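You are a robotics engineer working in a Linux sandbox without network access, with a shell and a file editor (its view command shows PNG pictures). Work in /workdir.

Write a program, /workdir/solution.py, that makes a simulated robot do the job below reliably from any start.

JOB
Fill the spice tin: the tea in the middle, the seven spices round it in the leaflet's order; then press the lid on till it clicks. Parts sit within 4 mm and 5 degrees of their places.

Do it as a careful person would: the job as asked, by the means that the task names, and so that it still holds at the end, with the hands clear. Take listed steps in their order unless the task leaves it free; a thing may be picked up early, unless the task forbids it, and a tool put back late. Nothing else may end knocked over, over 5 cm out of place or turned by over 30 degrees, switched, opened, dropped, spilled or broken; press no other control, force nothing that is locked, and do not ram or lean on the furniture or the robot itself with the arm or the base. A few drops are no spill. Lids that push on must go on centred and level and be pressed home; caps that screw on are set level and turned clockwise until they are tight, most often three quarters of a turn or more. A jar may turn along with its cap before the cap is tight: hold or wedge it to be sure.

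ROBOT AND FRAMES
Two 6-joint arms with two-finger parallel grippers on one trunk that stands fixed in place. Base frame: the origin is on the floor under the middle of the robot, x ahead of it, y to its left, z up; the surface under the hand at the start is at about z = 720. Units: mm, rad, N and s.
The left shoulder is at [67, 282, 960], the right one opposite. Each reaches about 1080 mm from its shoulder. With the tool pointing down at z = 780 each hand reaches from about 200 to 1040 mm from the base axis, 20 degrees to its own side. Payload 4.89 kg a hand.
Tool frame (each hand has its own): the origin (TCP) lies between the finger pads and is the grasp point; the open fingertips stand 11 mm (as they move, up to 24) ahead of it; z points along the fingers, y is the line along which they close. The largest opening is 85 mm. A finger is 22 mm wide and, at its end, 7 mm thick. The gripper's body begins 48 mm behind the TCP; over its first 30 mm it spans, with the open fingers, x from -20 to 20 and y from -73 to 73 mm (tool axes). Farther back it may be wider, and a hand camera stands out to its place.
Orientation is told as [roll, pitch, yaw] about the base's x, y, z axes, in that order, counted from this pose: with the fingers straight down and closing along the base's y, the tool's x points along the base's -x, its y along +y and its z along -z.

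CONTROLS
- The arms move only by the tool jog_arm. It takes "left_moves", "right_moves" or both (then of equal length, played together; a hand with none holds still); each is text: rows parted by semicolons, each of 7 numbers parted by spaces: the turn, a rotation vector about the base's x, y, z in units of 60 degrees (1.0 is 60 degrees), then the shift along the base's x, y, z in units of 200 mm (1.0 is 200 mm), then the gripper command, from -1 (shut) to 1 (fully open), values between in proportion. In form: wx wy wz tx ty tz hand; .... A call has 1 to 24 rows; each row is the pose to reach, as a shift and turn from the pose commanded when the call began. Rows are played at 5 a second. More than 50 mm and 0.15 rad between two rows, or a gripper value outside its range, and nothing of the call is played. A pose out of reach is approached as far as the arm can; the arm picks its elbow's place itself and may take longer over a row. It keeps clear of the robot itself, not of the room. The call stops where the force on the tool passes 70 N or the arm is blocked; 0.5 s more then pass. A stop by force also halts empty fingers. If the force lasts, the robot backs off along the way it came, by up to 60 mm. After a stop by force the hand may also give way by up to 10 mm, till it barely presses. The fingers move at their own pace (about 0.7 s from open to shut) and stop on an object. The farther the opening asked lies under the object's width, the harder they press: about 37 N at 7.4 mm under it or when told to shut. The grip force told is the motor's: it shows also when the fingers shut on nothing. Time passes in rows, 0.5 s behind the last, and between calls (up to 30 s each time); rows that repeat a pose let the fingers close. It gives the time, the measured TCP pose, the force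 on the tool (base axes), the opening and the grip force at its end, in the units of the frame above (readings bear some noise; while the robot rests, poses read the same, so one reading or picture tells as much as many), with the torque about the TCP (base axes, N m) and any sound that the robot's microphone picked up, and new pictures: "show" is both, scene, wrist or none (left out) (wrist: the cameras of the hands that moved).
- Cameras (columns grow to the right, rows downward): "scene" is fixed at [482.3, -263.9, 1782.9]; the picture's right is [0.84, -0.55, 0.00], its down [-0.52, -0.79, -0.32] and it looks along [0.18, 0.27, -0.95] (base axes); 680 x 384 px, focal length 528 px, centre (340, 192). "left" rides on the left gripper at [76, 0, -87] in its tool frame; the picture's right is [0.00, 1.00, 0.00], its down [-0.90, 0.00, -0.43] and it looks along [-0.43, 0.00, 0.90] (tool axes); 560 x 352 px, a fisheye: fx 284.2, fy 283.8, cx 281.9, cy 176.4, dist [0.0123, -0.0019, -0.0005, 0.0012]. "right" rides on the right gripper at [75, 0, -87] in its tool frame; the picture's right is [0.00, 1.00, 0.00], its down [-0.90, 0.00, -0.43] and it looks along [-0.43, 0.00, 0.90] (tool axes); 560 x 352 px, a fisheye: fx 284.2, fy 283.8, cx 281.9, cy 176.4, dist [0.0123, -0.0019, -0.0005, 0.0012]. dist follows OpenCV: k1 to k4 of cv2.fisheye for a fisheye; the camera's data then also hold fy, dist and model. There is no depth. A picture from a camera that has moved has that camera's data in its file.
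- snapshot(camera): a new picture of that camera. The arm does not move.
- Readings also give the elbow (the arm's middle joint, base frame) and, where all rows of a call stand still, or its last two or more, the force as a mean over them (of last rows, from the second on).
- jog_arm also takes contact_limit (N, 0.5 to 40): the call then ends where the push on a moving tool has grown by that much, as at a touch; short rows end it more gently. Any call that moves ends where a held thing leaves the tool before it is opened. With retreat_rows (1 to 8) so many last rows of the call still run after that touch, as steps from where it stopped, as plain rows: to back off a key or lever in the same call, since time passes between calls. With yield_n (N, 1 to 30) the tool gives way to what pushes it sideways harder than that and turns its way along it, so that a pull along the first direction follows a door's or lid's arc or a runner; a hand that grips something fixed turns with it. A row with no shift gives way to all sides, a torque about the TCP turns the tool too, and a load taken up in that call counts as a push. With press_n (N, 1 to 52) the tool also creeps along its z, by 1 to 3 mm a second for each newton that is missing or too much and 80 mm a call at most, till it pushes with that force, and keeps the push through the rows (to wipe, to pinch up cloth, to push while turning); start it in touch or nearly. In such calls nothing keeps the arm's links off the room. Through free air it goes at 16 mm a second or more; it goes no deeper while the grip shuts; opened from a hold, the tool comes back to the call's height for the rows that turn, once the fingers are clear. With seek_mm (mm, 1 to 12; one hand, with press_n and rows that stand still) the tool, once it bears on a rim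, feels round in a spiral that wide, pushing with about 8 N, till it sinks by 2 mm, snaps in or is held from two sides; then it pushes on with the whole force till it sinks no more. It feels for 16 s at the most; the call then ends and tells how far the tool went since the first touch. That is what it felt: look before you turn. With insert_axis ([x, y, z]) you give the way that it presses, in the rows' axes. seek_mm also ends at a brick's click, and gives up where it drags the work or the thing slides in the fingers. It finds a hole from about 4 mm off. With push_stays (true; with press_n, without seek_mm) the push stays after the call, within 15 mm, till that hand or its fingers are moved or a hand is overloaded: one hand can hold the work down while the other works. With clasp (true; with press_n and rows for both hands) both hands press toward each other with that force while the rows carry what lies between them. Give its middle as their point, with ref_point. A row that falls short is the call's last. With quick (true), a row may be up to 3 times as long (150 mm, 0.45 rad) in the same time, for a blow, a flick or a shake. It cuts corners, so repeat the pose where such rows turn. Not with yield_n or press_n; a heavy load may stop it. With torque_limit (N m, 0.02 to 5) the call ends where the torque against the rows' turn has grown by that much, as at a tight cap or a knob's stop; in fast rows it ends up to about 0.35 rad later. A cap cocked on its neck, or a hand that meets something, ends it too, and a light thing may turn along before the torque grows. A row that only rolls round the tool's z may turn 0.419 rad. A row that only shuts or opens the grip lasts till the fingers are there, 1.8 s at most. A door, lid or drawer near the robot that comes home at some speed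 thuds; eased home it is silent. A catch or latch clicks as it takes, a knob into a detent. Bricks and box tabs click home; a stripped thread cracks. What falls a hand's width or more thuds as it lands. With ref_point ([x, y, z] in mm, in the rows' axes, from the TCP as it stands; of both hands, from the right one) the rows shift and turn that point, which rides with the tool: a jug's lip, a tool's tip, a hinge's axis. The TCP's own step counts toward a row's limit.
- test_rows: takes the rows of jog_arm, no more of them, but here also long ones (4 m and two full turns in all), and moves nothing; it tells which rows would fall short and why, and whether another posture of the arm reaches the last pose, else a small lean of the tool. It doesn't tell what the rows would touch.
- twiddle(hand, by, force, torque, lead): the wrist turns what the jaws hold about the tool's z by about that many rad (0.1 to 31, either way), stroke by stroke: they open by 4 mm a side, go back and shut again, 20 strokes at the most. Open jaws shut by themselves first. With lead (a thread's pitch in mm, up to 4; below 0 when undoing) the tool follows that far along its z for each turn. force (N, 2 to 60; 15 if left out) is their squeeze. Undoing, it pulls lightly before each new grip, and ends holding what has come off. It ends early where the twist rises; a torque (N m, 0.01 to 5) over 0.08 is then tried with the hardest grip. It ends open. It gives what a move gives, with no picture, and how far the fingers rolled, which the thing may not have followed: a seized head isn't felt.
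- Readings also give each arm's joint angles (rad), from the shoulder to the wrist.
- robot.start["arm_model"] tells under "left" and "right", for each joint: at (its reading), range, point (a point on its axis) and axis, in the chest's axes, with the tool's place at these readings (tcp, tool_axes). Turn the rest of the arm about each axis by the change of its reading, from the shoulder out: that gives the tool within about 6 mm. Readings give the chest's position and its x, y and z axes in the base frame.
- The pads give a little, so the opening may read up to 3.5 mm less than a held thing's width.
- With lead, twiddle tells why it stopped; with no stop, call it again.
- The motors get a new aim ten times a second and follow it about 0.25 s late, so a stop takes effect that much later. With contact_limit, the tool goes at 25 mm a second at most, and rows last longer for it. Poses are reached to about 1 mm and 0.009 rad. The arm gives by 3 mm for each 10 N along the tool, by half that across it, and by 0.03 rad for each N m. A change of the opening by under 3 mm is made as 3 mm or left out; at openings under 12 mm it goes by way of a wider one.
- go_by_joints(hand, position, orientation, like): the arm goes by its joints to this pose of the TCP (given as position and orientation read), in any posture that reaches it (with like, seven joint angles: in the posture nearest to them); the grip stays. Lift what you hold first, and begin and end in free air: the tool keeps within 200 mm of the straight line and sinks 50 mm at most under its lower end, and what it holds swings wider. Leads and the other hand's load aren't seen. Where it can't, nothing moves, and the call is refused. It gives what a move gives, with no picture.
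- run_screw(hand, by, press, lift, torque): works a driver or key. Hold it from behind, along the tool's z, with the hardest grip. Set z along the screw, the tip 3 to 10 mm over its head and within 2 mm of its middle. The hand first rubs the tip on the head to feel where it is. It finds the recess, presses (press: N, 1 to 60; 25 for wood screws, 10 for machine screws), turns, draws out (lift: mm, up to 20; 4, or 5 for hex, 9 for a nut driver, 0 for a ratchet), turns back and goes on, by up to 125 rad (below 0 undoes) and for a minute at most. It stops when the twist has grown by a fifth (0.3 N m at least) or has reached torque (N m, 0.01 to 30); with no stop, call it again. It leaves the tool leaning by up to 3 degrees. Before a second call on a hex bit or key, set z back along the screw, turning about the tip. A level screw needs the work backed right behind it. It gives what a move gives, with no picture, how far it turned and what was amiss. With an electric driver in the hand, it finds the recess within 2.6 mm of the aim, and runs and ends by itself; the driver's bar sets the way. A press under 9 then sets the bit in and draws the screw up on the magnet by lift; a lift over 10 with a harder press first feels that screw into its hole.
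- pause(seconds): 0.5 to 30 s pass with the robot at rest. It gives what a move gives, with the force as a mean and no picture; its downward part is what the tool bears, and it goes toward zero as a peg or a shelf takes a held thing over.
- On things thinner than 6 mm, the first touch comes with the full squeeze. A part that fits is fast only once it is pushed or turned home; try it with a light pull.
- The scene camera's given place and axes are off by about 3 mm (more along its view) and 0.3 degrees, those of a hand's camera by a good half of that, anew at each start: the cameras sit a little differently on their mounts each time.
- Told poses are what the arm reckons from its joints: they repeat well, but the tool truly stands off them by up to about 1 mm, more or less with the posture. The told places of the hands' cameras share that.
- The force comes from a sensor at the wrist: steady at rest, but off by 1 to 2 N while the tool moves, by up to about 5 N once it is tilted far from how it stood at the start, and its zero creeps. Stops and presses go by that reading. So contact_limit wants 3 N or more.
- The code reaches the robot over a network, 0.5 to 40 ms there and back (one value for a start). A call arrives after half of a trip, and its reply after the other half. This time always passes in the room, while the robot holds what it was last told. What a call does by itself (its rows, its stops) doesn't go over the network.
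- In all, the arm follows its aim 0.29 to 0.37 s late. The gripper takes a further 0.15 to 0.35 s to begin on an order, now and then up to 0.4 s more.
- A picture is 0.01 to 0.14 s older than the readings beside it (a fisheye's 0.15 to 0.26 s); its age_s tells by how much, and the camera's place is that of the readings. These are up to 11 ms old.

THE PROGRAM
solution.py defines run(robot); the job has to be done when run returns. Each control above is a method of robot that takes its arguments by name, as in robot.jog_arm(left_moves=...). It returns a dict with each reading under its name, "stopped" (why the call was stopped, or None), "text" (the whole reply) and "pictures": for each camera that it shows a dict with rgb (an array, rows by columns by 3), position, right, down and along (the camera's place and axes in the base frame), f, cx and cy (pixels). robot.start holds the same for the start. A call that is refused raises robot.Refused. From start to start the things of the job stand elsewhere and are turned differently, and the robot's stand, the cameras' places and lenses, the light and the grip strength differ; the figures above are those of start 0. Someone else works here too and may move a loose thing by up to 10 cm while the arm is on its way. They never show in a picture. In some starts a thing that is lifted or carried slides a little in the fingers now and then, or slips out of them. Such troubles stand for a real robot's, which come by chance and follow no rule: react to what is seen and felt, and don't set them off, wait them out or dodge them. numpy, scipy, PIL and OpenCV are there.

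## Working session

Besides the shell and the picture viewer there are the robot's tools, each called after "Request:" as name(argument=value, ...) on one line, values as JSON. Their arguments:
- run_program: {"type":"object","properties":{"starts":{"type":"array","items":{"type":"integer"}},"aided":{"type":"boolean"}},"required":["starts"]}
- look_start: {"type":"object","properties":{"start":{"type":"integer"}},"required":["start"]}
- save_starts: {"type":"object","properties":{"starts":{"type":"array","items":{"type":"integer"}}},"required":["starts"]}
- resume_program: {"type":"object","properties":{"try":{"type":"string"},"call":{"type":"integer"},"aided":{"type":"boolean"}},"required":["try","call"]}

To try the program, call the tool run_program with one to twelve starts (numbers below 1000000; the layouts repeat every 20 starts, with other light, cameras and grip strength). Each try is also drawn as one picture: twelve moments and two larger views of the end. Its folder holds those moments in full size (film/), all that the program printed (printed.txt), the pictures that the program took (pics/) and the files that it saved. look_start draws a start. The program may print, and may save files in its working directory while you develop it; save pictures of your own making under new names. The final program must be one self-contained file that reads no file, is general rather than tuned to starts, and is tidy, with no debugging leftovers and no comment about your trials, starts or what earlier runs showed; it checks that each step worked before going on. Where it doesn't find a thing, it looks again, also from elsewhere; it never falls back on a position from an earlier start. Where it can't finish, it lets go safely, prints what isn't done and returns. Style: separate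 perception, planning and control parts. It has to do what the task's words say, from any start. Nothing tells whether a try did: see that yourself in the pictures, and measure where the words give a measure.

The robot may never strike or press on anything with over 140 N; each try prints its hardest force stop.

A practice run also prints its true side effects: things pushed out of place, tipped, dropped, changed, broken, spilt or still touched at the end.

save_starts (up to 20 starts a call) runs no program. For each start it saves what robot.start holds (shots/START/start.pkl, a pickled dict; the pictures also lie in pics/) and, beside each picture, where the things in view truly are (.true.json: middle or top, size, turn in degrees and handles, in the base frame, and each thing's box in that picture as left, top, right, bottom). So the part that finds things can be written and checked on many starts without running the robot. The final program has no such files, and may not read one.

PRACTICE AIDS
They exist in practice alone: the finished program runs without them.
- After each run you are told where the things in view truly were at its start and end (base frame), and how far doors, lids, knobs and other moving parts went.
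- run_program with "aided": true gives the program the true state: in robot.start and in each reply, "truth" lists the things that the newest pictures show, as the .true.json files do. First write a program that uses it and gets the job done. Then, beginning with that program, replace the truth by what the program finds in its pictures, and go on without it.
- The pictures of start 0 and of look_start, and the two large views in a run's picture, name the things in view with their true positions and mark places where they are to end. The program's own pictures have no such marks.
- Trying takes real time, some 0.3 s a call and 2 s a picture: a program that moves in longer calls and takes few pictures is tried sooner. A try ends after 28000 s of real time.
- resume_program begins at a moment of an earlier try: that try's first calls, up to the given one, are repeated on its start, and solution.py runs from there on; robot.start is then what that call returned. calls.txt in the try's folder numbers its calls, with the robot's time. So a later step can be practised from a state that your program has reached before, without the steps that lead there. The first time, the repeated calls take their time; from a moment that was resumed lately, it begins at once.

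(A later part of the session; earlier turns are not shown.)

View /workdir/dev/m0.png

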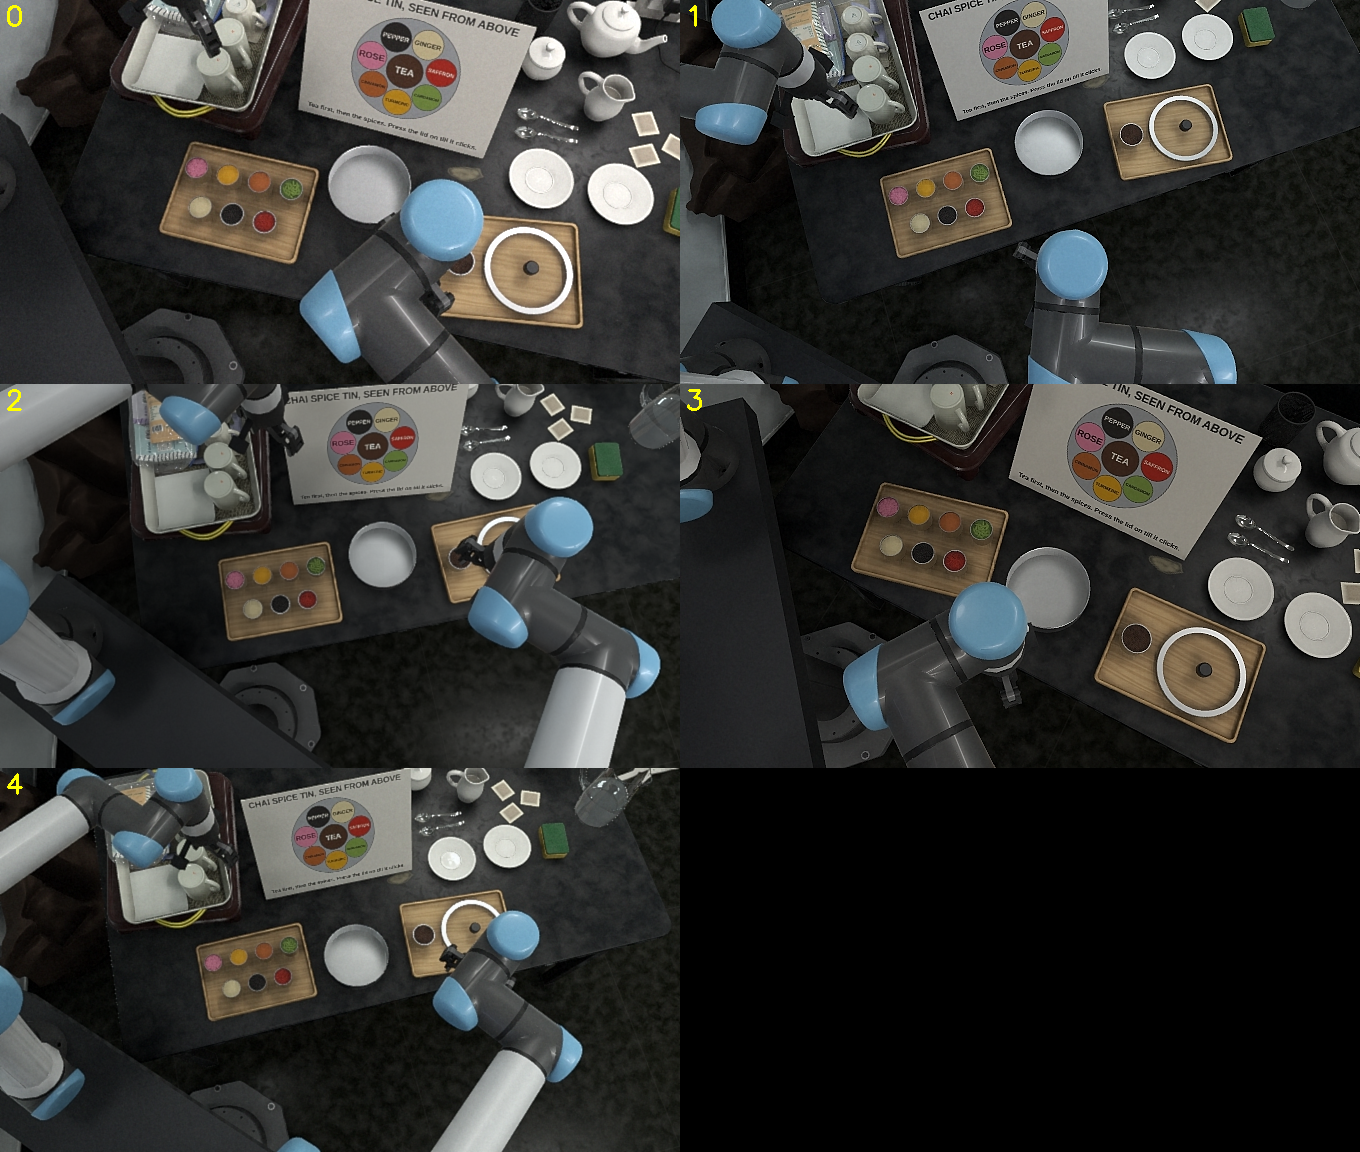

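View /workdir/dev/m1.png

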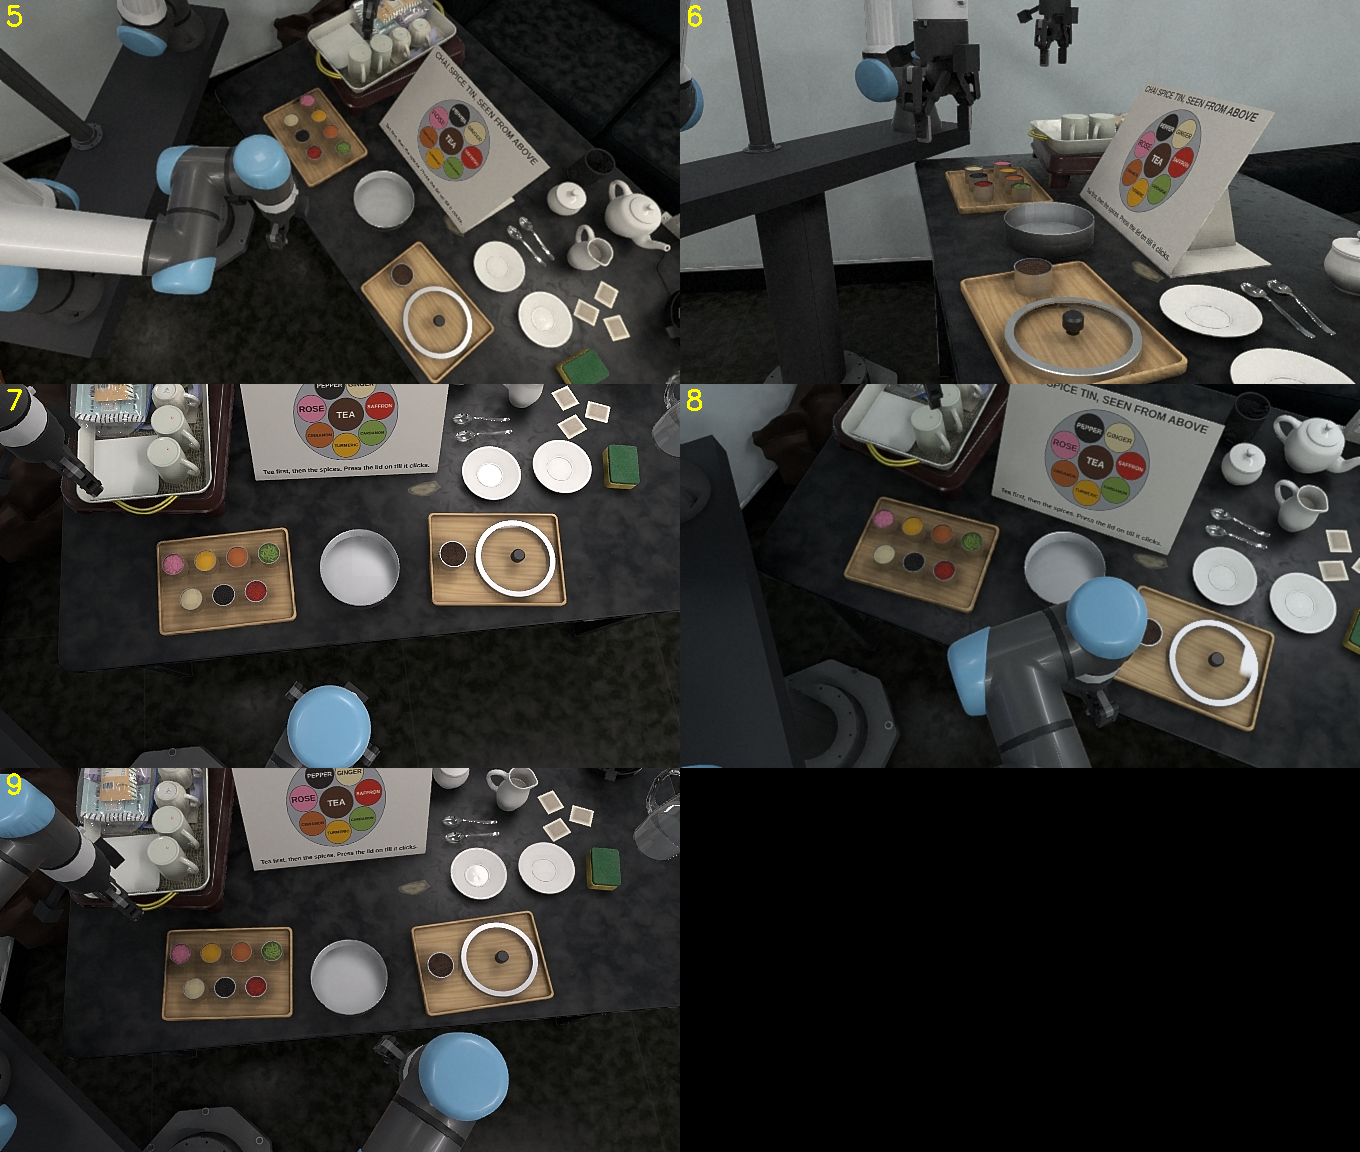

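View /workdir/dev/m2.png

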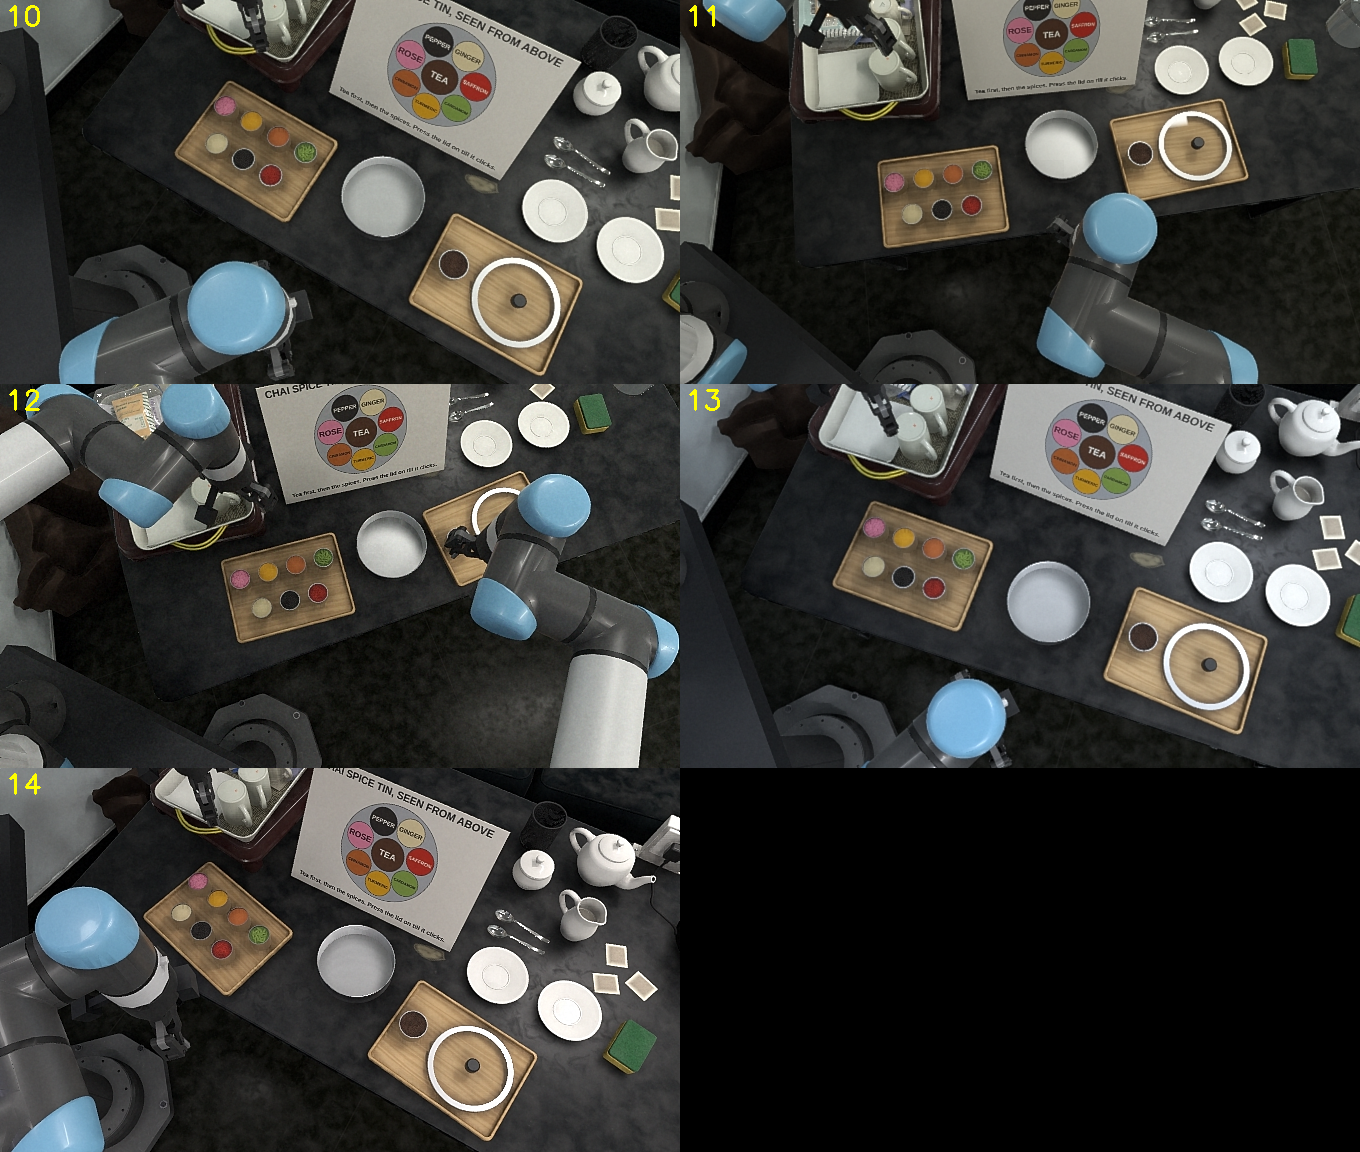

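View /workdir/dev/m3.png

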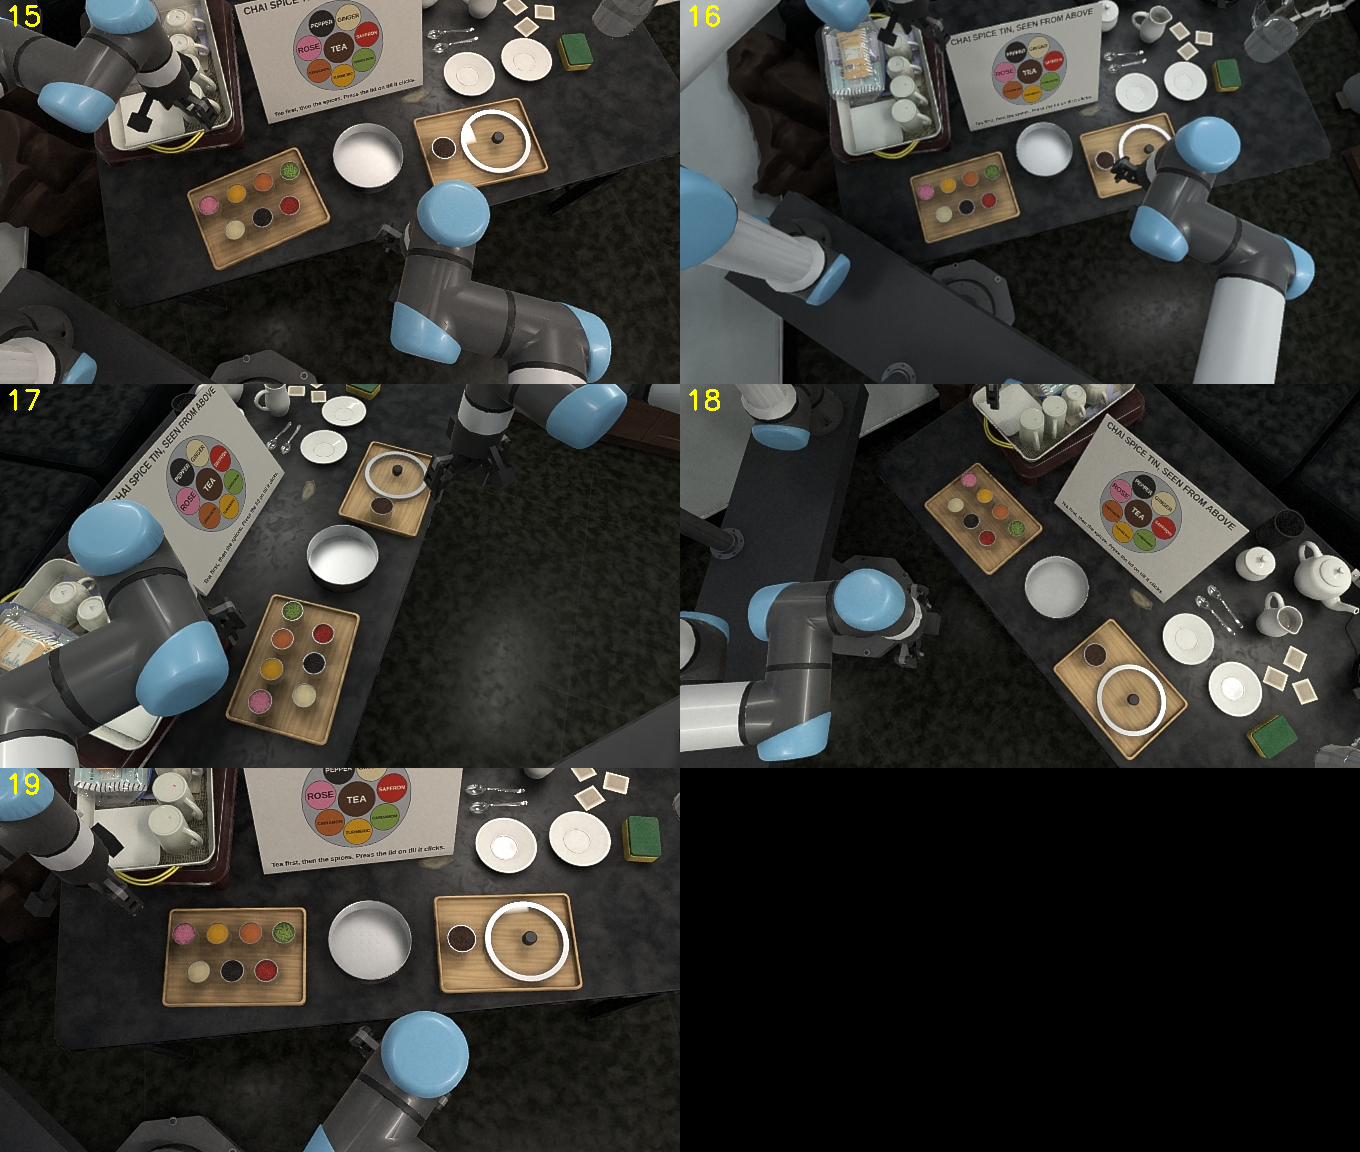

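```bash
cd /workdir; cat > dev/base.py <<'E'
import numpy as np, pickle, json
from scipy.spatial.transform import Rotation as Rot
R0 = np.diag([-1.0, 1.0, -1.0])
def rot_of(rpy): return Rot.from_euler('xyz', rpy).as_matrix() @ R0
def tool(yaw, lean=0.0):
    """yaw: heading that the camera looks to; lean: fingers lean forward"""
    return Rot.from_euler('z', yaw).as_matrix() @ Rot.from_euler('y', -lean).as_matrix() @ R0
class Hand:
    def __init__(s, robot, side):
        s.robot, s.side, s.last, s.grip = robot, side, robot.start, 1.0
        s.log=[]
    def pose(s):
        return np.array(s.last[s.side+'_position']), rot_of(s.last[s.side+'_orientation'])
    def go(s, p, R=None, width=None, step=45., show=None, hold=0, **kw):
        if width is not None: s.grip = width/42.5-1
        p0,R_=s.pose()
        R = R_ if R is None else R
        w=Rot.from_matrix(R@R_.T).as_rotvec(); d=np.array(p,float)-p0
        n=int(max(1,np.ceil(np.linalg.norm(d)/step),np.ceil(np.linalg.norm(w)/0.14)))
        if n+hold>24:
            s.go(p0+d/2, Rot.from_rotvec(w/2).as_matrix()@R_, step=step, **kw)
            return s.go(p,R,step=step,show=show,hold=hold,**kw)
        rows=[np.r_[w*k/n/np.radians(60), d*k/n/200, s.grip] for k in list(range(1,n+1))+[n]*hold]
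        txt='; '.join(' '.join(f'{v:.5f}' for v in r) for r in rows)
        if show: kw['show']=show
        s.last=s.robot.jog_arm(**{s.side+'_moves':txt},**kw)
        l=s.last; sd=s.side
        print(sd,'t',l['clock'],'aim',np.round(p,1),'at',l[sd+'_position'],l[sd+'_orientation'],'F',l[sd+'_ft_force'],'w',l[sd+'_width'],l[sd+'_grasp_force'],l['stopped'] or '', l.get('sound',''))
        return s.last
def thing(d,name):
    t=d['truth']
    if isinstance(t,dict): t=t.get('things',t)
    for x in t:
        if x['name']==name: return np.array(x['centre'])
E
cat > dev/e1.py <<'E'
def run(robot):
    print(type(robot.start['truth']), str(robot.start['truth'])[:300])
    L,Rr=Hand(robot,'left'),Hand(robot,'right')
    T={n:thing(robot.start,n) for n in ['spice tin','tea leaf pot','window lid','saffron pot','cinnamon pot']}
    y=np.radians(45)
    def at(n,z,dx=0,dy=0): return np.r_[T[n][0]+dx,T[n][1]+dy,z]
    r=Rr.go(at('window lid',900,-40),tool(0),show='wrist',hold=2)
    print(r['text']); print(r.keys())
    Rr.go(at('window lid',810,0),tool(0),show='wrist',hold=2)
    Rr.go(at('window lid',830,-60),tool(0,0.6),show='wrist',hold=2)
    Rr.go(at('tea leaf pot',850),tool(0),hold=2,show='wrist')
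    Rr.go(at('tea leaf pot',790),tool(0),hold=2,show='wrist')
    Rr.go(at('spice tin',900),tool(y),hold=2,show='wrist')
    Rr.go(at('spice tin',810),tool(y),hold=2,show='wrist')
    Rr.go(at('spice tin',900,-30,-30),tool(y,0.6),hold=2,show='wrist')
    Rr.go([600,-400,1000],tool(0))
    L.go(at('cinnamon pot',950,-30,-30),tool(0),hold=2,show='wrist')
    L.go(at('cinnamon pot',850,-30,-30),tool(0),hold=2,show='wrist')
    L.go(at('saffron pot',790),tool(0),hold=2,show='wrist')
    L.go(at('saffron pot',800,-20,-20),tool(y,0.7),hold=2,show='both')
E
cat dev/base.py dev/e1.py > solution.py
```

```text
(no output)
```

Request:
run_program(starts=[0], aided=true)

```text
start 0: the program ran to its end; ended at 26 s after 13 calls; force stops 0; side effects: none; picture: runs/003_start0/film.png
truly, at the start (base frame, mm): spice tin middle [728.0, 16.0, 743.0], turned 137.0 degrees; turmeric pot middle [493.0, 192.0, 745.0], turned -46.0 degrees; cardamom pot middle [587.0, 94.0, 745.0], turned 4.0 degrees; saffron pot middle [506.0, 63.0, 745.0], turned 54.0 degrees; ginger pot middle [412.0, 161.0, 745.0], turned 104.0 degrees; pepper pot middle [459.0, 112.0, 745.0], turned 154.0 degrees; rose petal pot middle [446.0, 241.0, 745.0], turned -156.0 degrees; cinnamon pot middle [540.0, 143.0, 745.0], turned -106.0 degrees; tea leaf pot middle [787.0, -212.0, 745.0], turned -48.0 degrees; window lid middle [899.0, -300.0, 744.0], turned -38.0 degrees; mug middle [588.0, 351.0, 844.0], turned -69.0 degrees; mug middle [642.0, 395.0, 844.0], turned -83.0 degrees; paper napkin middle [514.0, 441.0, 812.0], its own corners [[417.0, 441.0, 837.0], [512.0, 343.0, 834.0], [618.0, 449.0, 808.0], [521.0, 545.0, 808.0]], 100% lying open; paper napkin middle [513.0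, 442.0, 810.0], its own corners [[417.0, 441.0, 835.0], [511.0, 343.0, 832.0], [617.0, 450.0, 807.0], [521.0, 546.0, 807.0]], 98% lying open; paper napkin middle [514.0, 441.0, 809.0], its own corners [[417.0, 440.0, 833.0], [511.0, 343.0, 831.0], [618.0, 449.0, 806.0], [521.0, 545.0, 806.0]], 100% lying open; paper napkin middle [513.0, 442.0, 808.0], its own corners [[416.0, 440.0, 832.0], [511.0, 343.0, 829.0], [617.0, 450.0, 805.0], [520.0, 546.0, 805.0]], 97% lying open
truly, at the end (base frame, mm): spice tin middle [728.0, 16.0, 743.0], turned 137.0 degrees; turmeric pot middle [493.0, 192.0, 745.0], turned -46.0 degrees; cardamom pot middle [587.0, 94.0, 745.0], turned 4.0 degrees; saffron pot middle [506.0, 63.0, 745.0], turned 54.0 degrees; ginger pot middle [412.0, 161.0, 745.0], turned 104.0 degrees; pepper pot middle [459.0, 112.0, 745.0], turned 154.0 degrees; rose petal pot middle [446.0, 241.0, 745.0], turned -156.0 degrees; cinnamon pot middle [540.0, 143.0, 745.0], turned -106.0 degrees; tea leaf pot middle [787.0, -212.0, 745.0], turned -48.0 degrees; window lid middle [899.0, -300.0, 744.0], turned -38.0 degrees; spice tray middle [488.0, 140.0, 729.0], turned -46.0 degrees; mug middle [588.0, 351.0, 844.0], turned -69.0 degrees; mug middle [642.0, 395.0, 844.0], turned -83.0 degrees; paper napkin middle [514.0, 441.0, 812.0], its own corners [[417.0, 441.0, 837.0], [512.0, 343.0, 834.0], [618.0, 449.0, 808.0], [521.0, 545.0, 808.0]], 100% lying open; paper napkin middle [514.0, 441.0, 809.0], its own corners [[417.0, 440.0, 833.0], [511.0, 343.0, 831.0], [618.0, 449.0, 806.0], [521.0, 545.0, 806.0]], 100% lying open; lid tray middle [866.0, -274.0, 729.0], turned -38.0 degrees
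ce: [-0.14, -0.09, 0.16]
left_torque: [0.02, -0.01, 0.01]
left_width: 85.2
left_grasp_force: 0.0
left_joint angles: [-0.054, 0.063, 0.0, 1.751, 1.813, 1.571, -0.054]
left_elbow: [87.1, 414.1, 1384.1]
right_position: [858.8, -300.1, 899.9]
right_orientation: [0.0, 0.0, 0.0]
right_ft_force: [-0.2, 0.1, 0.4]
right_mean force: [0.65, -0.17, 0.16]
right_torque: [-0.01, -0.02, 0.0]
right_width: 85.2
right_grasp_force: 0.0
right_joint angles: [-0.017, 0.843, 0.0, 0.986, 1.831, 1.571, -0.017]
right_elbow: [377.9, -419.1, 1242.1]
right joints allow a turn about the tool's z of: [2.967, -2.967]
chest position: [0.1, -0.0, 960.1]
chest axes: [[1.0, 0.0, 0.0], [0.0, 1.0, 0.0], [0.0, 0.0, 1.0]]
dict_keys(['stopped', 'text', 'clock', 'left_position', 'left_orientation', 'left_ft_force', 'left_mean force', 'left_torque', 'left_width', 'left_grasp_force', 'left_joint angles', 'left_elbow', 'right_position', 'right_orientation', 'right_ft_force', 'right_mean force', 'right_torque', 'right_width', 'right_grasp_force', 'right_joint angles', 'right_elbow', "right joints allow a turn about the tool's z of", 'chest position', 'chest axes', 'truth', 'pictures'])
right t 4.1 aim [ 899. -300.  810.] at [899.7, -299.6, 809.8] [0.0, 0.0, 0.0] F [-0.6, 0.4, 0.3] w 85.2 0.0  
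right t 6.2 aim [ 839. -300.  830.] at [838.5, -299.6, 830.6] [0.0, -0.6, 0.0] F [-0.6, 0.2, -0.5] w 85.2 0.1  
right t 8.2 aim [ 787. -212.  850.] at [786.6, -212.3, 849.7] [0.002, -0.002, 0.0] F [-0.3, -0.2, 0.9] w 85.2 0.1  
right t 9.7 aim [ 787. -212.  790.] at [787.4, -212.5, 789.8] [0.002, -0.002, -0.002] F [0.0, -0.3, 0.5] w 85.2 0.1  
right t 11.9 aim [728.  16. 900.] at [727.9, 16.2, 900.1] [-0.005, 0.002, 0.787] F [0.2, -0.9, -0.1] w 85.2 0.1  
right t 13.6 aim [728.  16. 810.] at [728.4, 16.3, 809.5] [0.003, 0.005, 0.787] F [-0.5, -0.1, 0.8] w 85.2 0.1  
right t 15.6 aim [698. -14. 900.] at [697.7, -14.4, 900.5] [-0.005, -0.604, 0.787] F [-1.2, 0.9, -0.1] w 85.2 0.0  
right t 18.3 aim [ 600 -400 1000] at [599.7, -399.5, 1000.5] [0.005, 0.002, -0.004] F [0.1, 0.2, 0.4] w 85.2 0.2  
left t 20.5 aim [510. 113. 950.] at [509.7, 113.0, 949.6] [0.0, 0.0, 0.0] F [0.2, 0.3, 0.3] w 85.2 0.1  
left t 22.2 aim [510. 113. 850.] at [510.0, 112.9, 851.0] [0.0, 0.0, 0.0] F [0.4, 0.0, 0.3] w 85.2 0.1  
left t 23.6 aim [506.  63. 790.] at [506.4, 63.2, 789.5] [0.0, 0.0, 0.0] F [0.2, 0.1, 0.6] w 85.2 0.0  
left t 26.3 aim [486.  43. 800.] at [485.9, 42.4, 800.2] [0.002, -0.698, 0.782] F [-0.2, -0.8, -0.6] w 85.2 0.0
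```

```bash
cd /workdir; ls runs/003_start0 runs/003_start0/pics runs/003_start0/film; head -c 1200 runs/003_start0/printed.txt; cat runs/003_start0/calls.txt | cut -c1-150; cat > dev/sheet.py <<'E'
import sys, cv2, numpy as np
out=sys.argv[1]; cols=int(sys.argv[2]); sc=float(sys.argv[3]); fs=sys.argv[4:]
ims=[]
for f in fs:
    im=cv2.imread(f); im=cv2.resize(im,None,fx=sc,fy=sc,interpolation=cv2.INTER_CUBIC if sc>1 else cv2.INTER_AREA)
    cv2.putText(im,'/'.join(f.split('/')[-3::2])[:-4],(4,14),0,0.45,(0,255,255),1); ims.append(im)
H=max(i.shape[0] for i in ims); W=max(i.shape[1] for i in ims)
ims=[cv2.copyMakeBorder(i,0,H-i.shape[0],0,W-i.shape[1],0) for i in ims]
while len(ims)%cols: ims.append(np.zeros_like(ims[0]))
cv2.imwrite(out,np.vstack([np.hstack(ims[i:i+cols]) for i in range(0,len(ims),cols)]))
E
P=runs/003_start0/pics; python3 dev/sheet.py dev/a.png 2 1.3 $P/00[1-8]_right.png; python3 dev/sheet.py dev/b.png 2 1.4 $P/01*_left.png
```

```text
runs/003_start0:
calls.txt
film
film.png
pics
printed.txt
solution.py

runs/003_start0/film:
00_0s.png
01_6s.png
02_6s.png
03_12s.png
04_12s.png
05_18s.png
06_18s.png
07_24s.png
08_24s.png
09_26s.png
10_26s.png
11_26s.png

runs/003_start0/pics:
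000_left.json
000_left.png
000_right.json
000_right.png
000_scene.json
000_scene.png
001_right.json
001_right.png
002_right.json
002_right.png
003_right.json
003_right.png
005_right.json
005_right.png
006_right.json
006_right.png
007_right.json
007_right.png
009_right.json
009_right.png
010_right.json
010_right.png
013_left.json
013_left.png
014_left.json
014_left.png
015_left.json
015_left.png
017_left.json
017_left.png
017_scene.json
017_scene.png
<class 'list'> [{'name': 'spice tin', 'centre': [728.0, 16.0, 743.0], 'size': [169.0, 169.0, 46.0], 'yaw': 137.0, 'tilt': 0, 'foot_top_z': [720.0, 766.0]}, {'name': 'turmeric pot', 'centre': [493.0, 192.0, 745.0], 'size': [47.0, 47.0, 38.0], 'yaw': -46.0, 'tilt': 0, 'foot_top_z': [726.0, 764.0]}, {'name': 'cardamo
right t 2.5 aim [ 859. -300.  900.] at [858.8, -300.1, 899.9] [0.0, 0.0, 0.0] F [-0.2, 0.1, 0.4] w 85.2 0.0  
clock: 2.5
left_position: [573.5, 313.3, 1047.7]
left_orientation: [0.0, 0.0, 0.0]
left_ft_force: [-0.1, -0.2, 0.1]
left_mean force: [-0.14, -0.09, 0.16]
left_torque: [0.02, -0.01, 0.01]
left_width: 85.2
left_grasp_force: 0.0
left_joint angles: [-0.054, 0.063, 0.0, 1.751, 1.813, 1.571, -0.054]
left_elbow: [87.1, 414.1, 1384.1]
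right_position: [858.8, -300.1, 899.9]
right_orientation: [0.0, 0.0, 0.0]
right_ft_force: [-0.2, 0.1, 0.4]
right_mean force: [0.65, -0.17, 0.16]
right_torque: [-0.01, -0.02, 0.0]
right_width: 85.2
right_grasp_force: 0.0
right_joint angles: [-0.017, 0.843, 0.0, 0.986, 1.831, 1.571, -0.017]
right_elbow: [377.9, -419.1, 1242.1]
right joints allow a turn about the tool's z of: [2.967, -2.967]
chest position: [0.1, -0.0, 960.1]
chest axes: [[1.0,1 2.5 s jog_arm
2 4.1 s jog_arm
3 6.2 s jog_arm
4 8.2 s jog_arm
5 9.7 s jog_arm
6 11.9 s jog_arm
7 13.6 s jog_arm
8 15.6 s jog_arm
9 18.3 s jog_arm
10 20.5 s jog_arm
11 22.2 s jog_arm
12 23.6 s jog_arm
13 26.3 s jog_arm
```

View /workdir/dev/a.png

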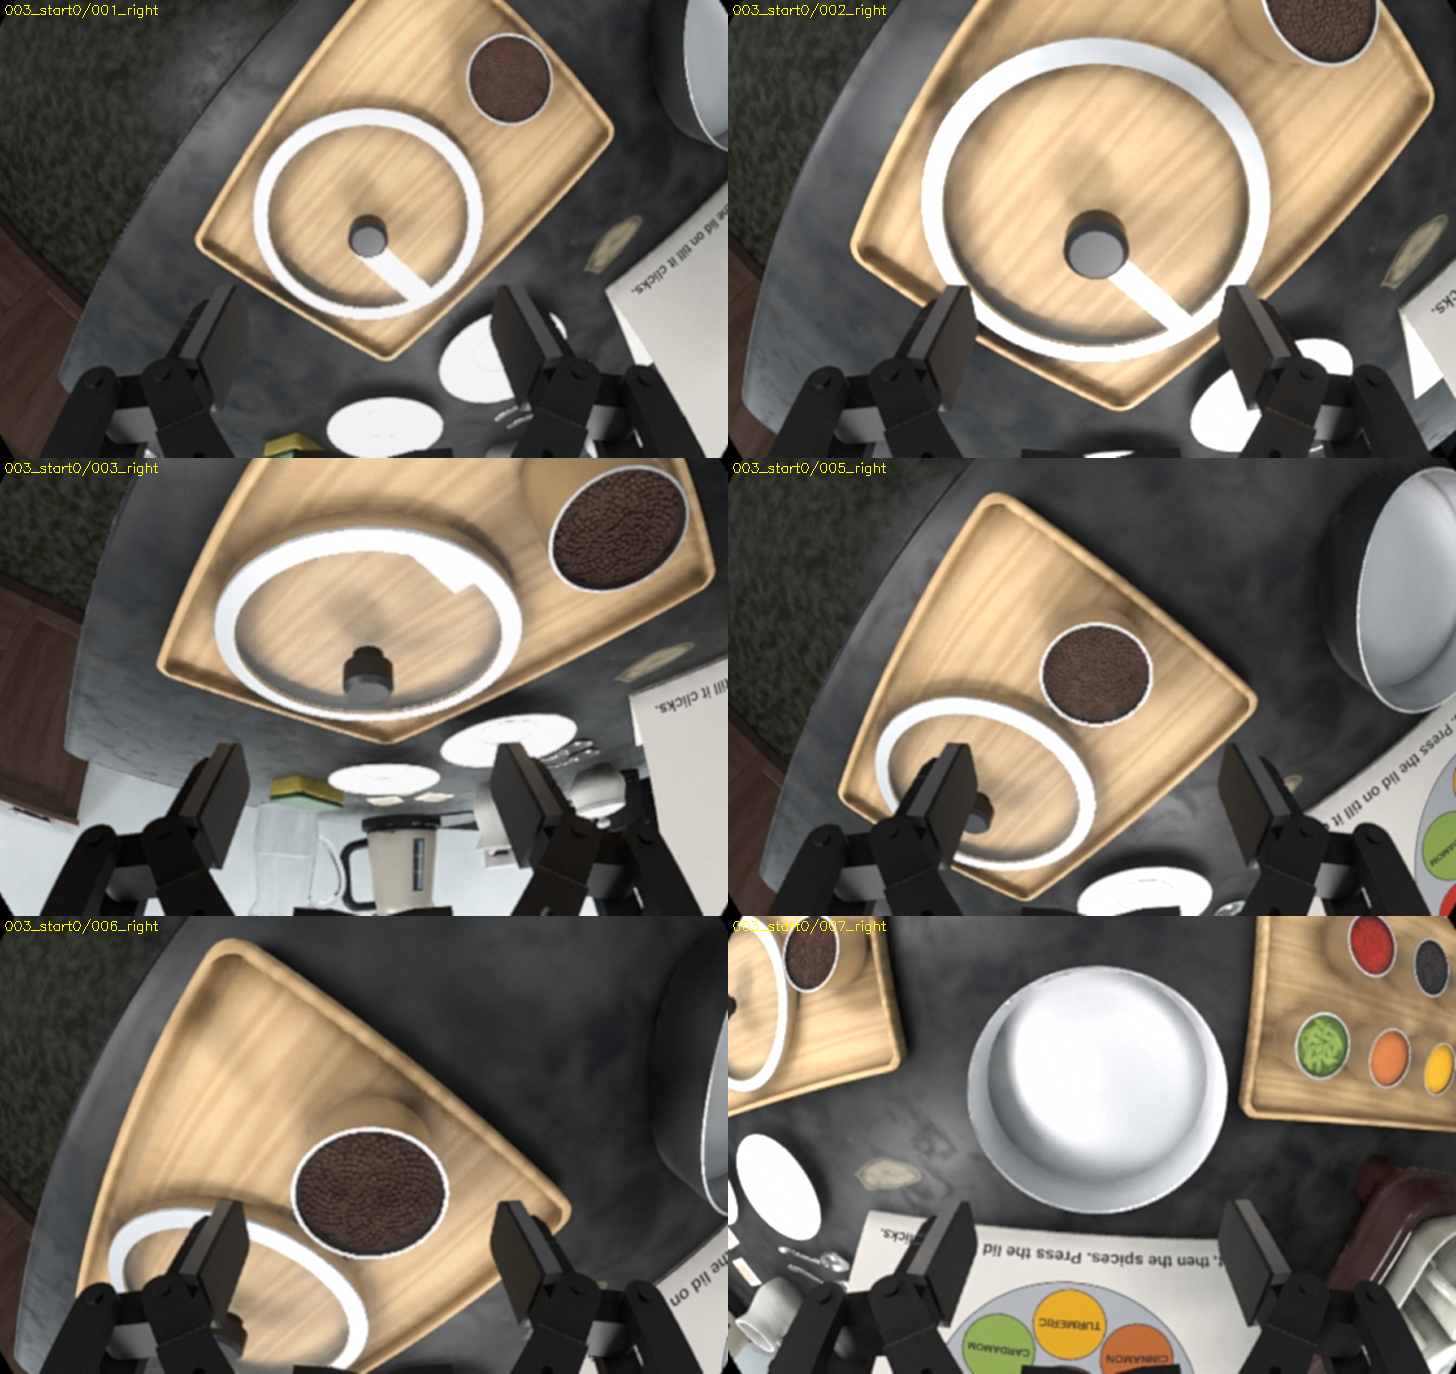

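View /workdir/dev/b.png

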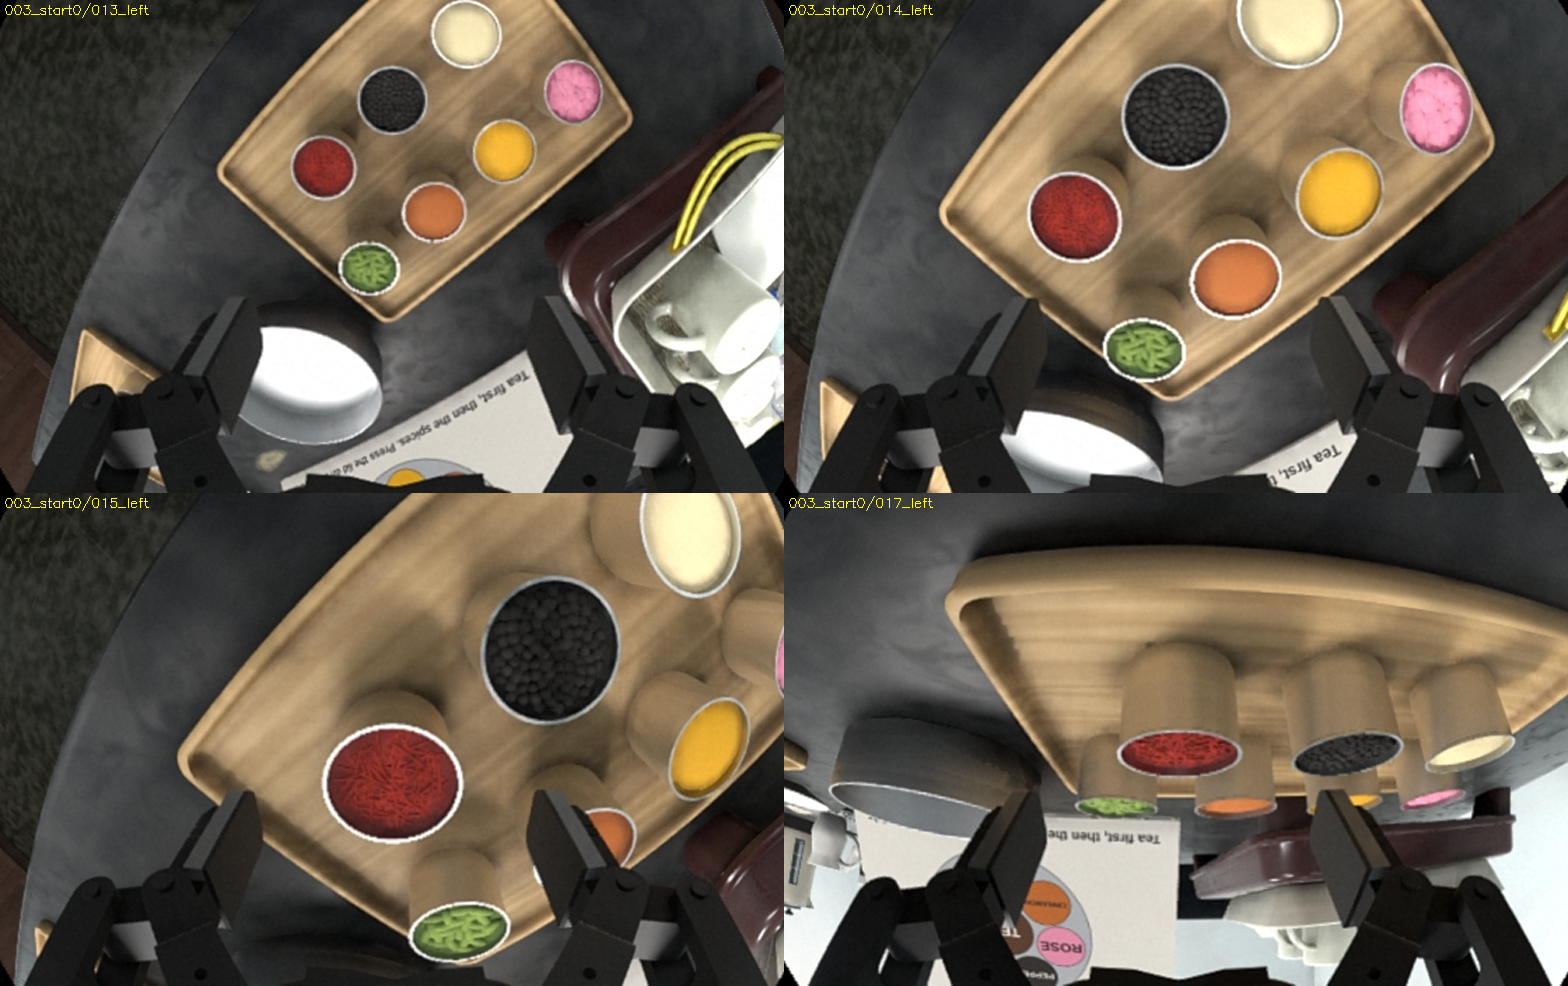

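View /workdir/runs/003_start0/film.png

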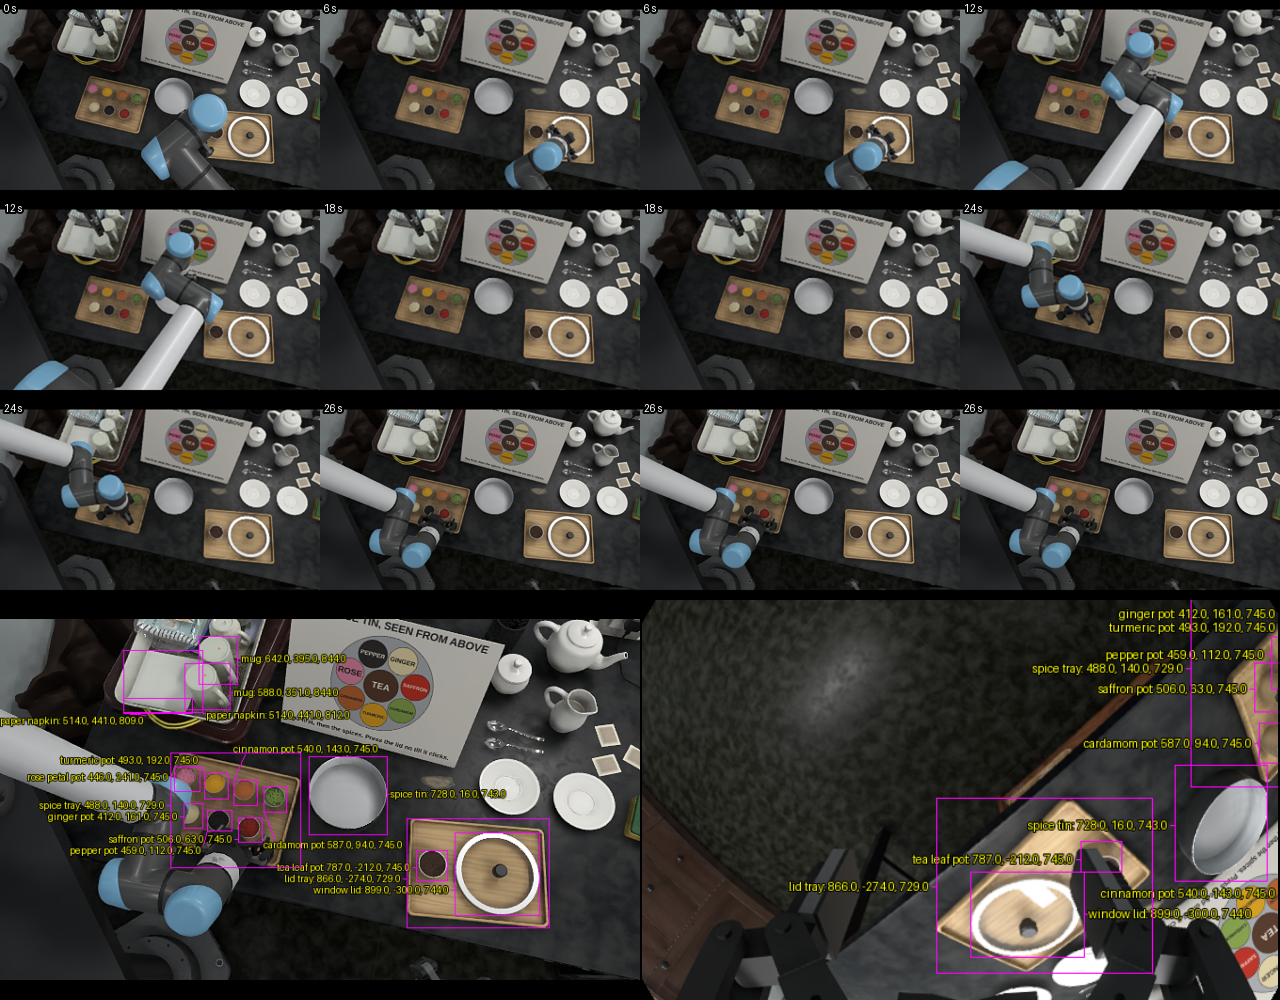

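```bash
cd /workdir; cat > dev/cam.py <<'E'
import numpy as np, cv2, json
class Cam:
    def __init__(s,d,rgb=None):
        s.p=np.array(d['position'],float); s.R=np.array([d['right'],d['down'],d['along']],float)
        u,_,vt=np.linalg.svd(s.R); s.R=u@vt
        s.f=d['f']; s.fy=d.get('fy',s.f); s.cx=d['cx']; s.cy=d['cy']; s.k=d.get('dist'); s.rgb=d.get('rgb',rgb)
    def proj(s,P):
        q=(np.asarray(P,float)-s.p)@s.R.T
        if s.k is None: return np.stack([s.f*q[...,0]/q[...,2]+s.cx,s.fy*q[...,1]/q[...,2]+s.cy],-1)
        r=np.hypot(q[...,0],q[...,1])+1e-12; t=np.arctan2(r,q[...,2]); k=s.k; t2=t*t
        td=t*(1+t2*(k[0]+t2*(k[1]+t2*(k[2]+t2*k[3]))))
        return np.stack([s.f*td*q[...,0]/r+s.cx,s.fy*td*q[...,1]/r+s.cy],-1)
    def sample(s,P):
        uv=s.proj(P).astype(np.float32)
        return cv2.remap(s.rgb,uv[...,0],uv[...,1],cv2.INTER_CUBIC)
    def ortho(s,c,z,half,res):
        a=np.arange(-half,half+1e-9,res); X,Y=np.meshgrid(c[0]+a,c[1]-a)
        return s.sample(np.stack([X,Y,np.full_like(X,z)],-1))
def load(p):
    return Cam(json.load(open(p+'.json')),cv2.imread(p+'.png')[...,::-1].copy())
E
cat > dev/t.py <<'E'
from cam import *
P='runs/003_start0/pics/'
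def side(c,ctr,h,z0,z1,res):
    d=np.array(ctr)-c.p[:2]; d/=np.linalg.norm(d); n=np.array([d[1],-d[0]])
    a,z=np.meshgrid(np.arange(-h,h,res),np.arange(z1,z0,-res))
    im=c.sample(np.stack([ctr[0]+a*n[0],ctr[1]+a*n[1],z],-1)).copy()
    im=(255*(im/255.)**0.6).astype(np.uint8)
    for zz in range(z0,z1,10): cv2.line(im,(0,int((z1-zz)/res)),(25,int((z1-zz)/res)),(0,255,0)); cv2.putText(im,str(zz),(27,int((z1-zz)/res)),0,.4,(0,255,0))
    for aa in range(-h,h,10): cv2.line(im,(int((aa+h)/res),0),(int((aa+h)/res),15),(0,255,0))
    return im
a=side(load(P+'017_left'),(506,63),40,710,790,0.16)
b=side(load(P+'003_right'),(899,-300),40,710,790,0.16)
c=load(P+'015_left').ortho((506,63),764,40,0.16)[:500,:500]
d=load(P+'009_right').ortho((728,16),766,100,0.4)[:500,:500]
e=load(P+'002_right').ortho((899,-300),738,100,0.4)[:500,:500]
f=load(P+'010_right').ortho((728,16),766,100,0.4)[:500,:500]
cv2.imwrite('dev/a.png',np.vstack([np.hstack([a,b,c]),np.hstack([d,e,f])])[...,::-1])
E
PYTHONPATH=dev python3 dev/t.py
```

```text
Traceback (most recent call last):
  File "/workdir/dev/t.py", line 1, in <module>
    from cam import *
  File "/workdir/dev/cam.py", line 1, in <module>
    import numpy as np, cv2, json
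ModuleNotFoundError: No module named 'cv2'
```

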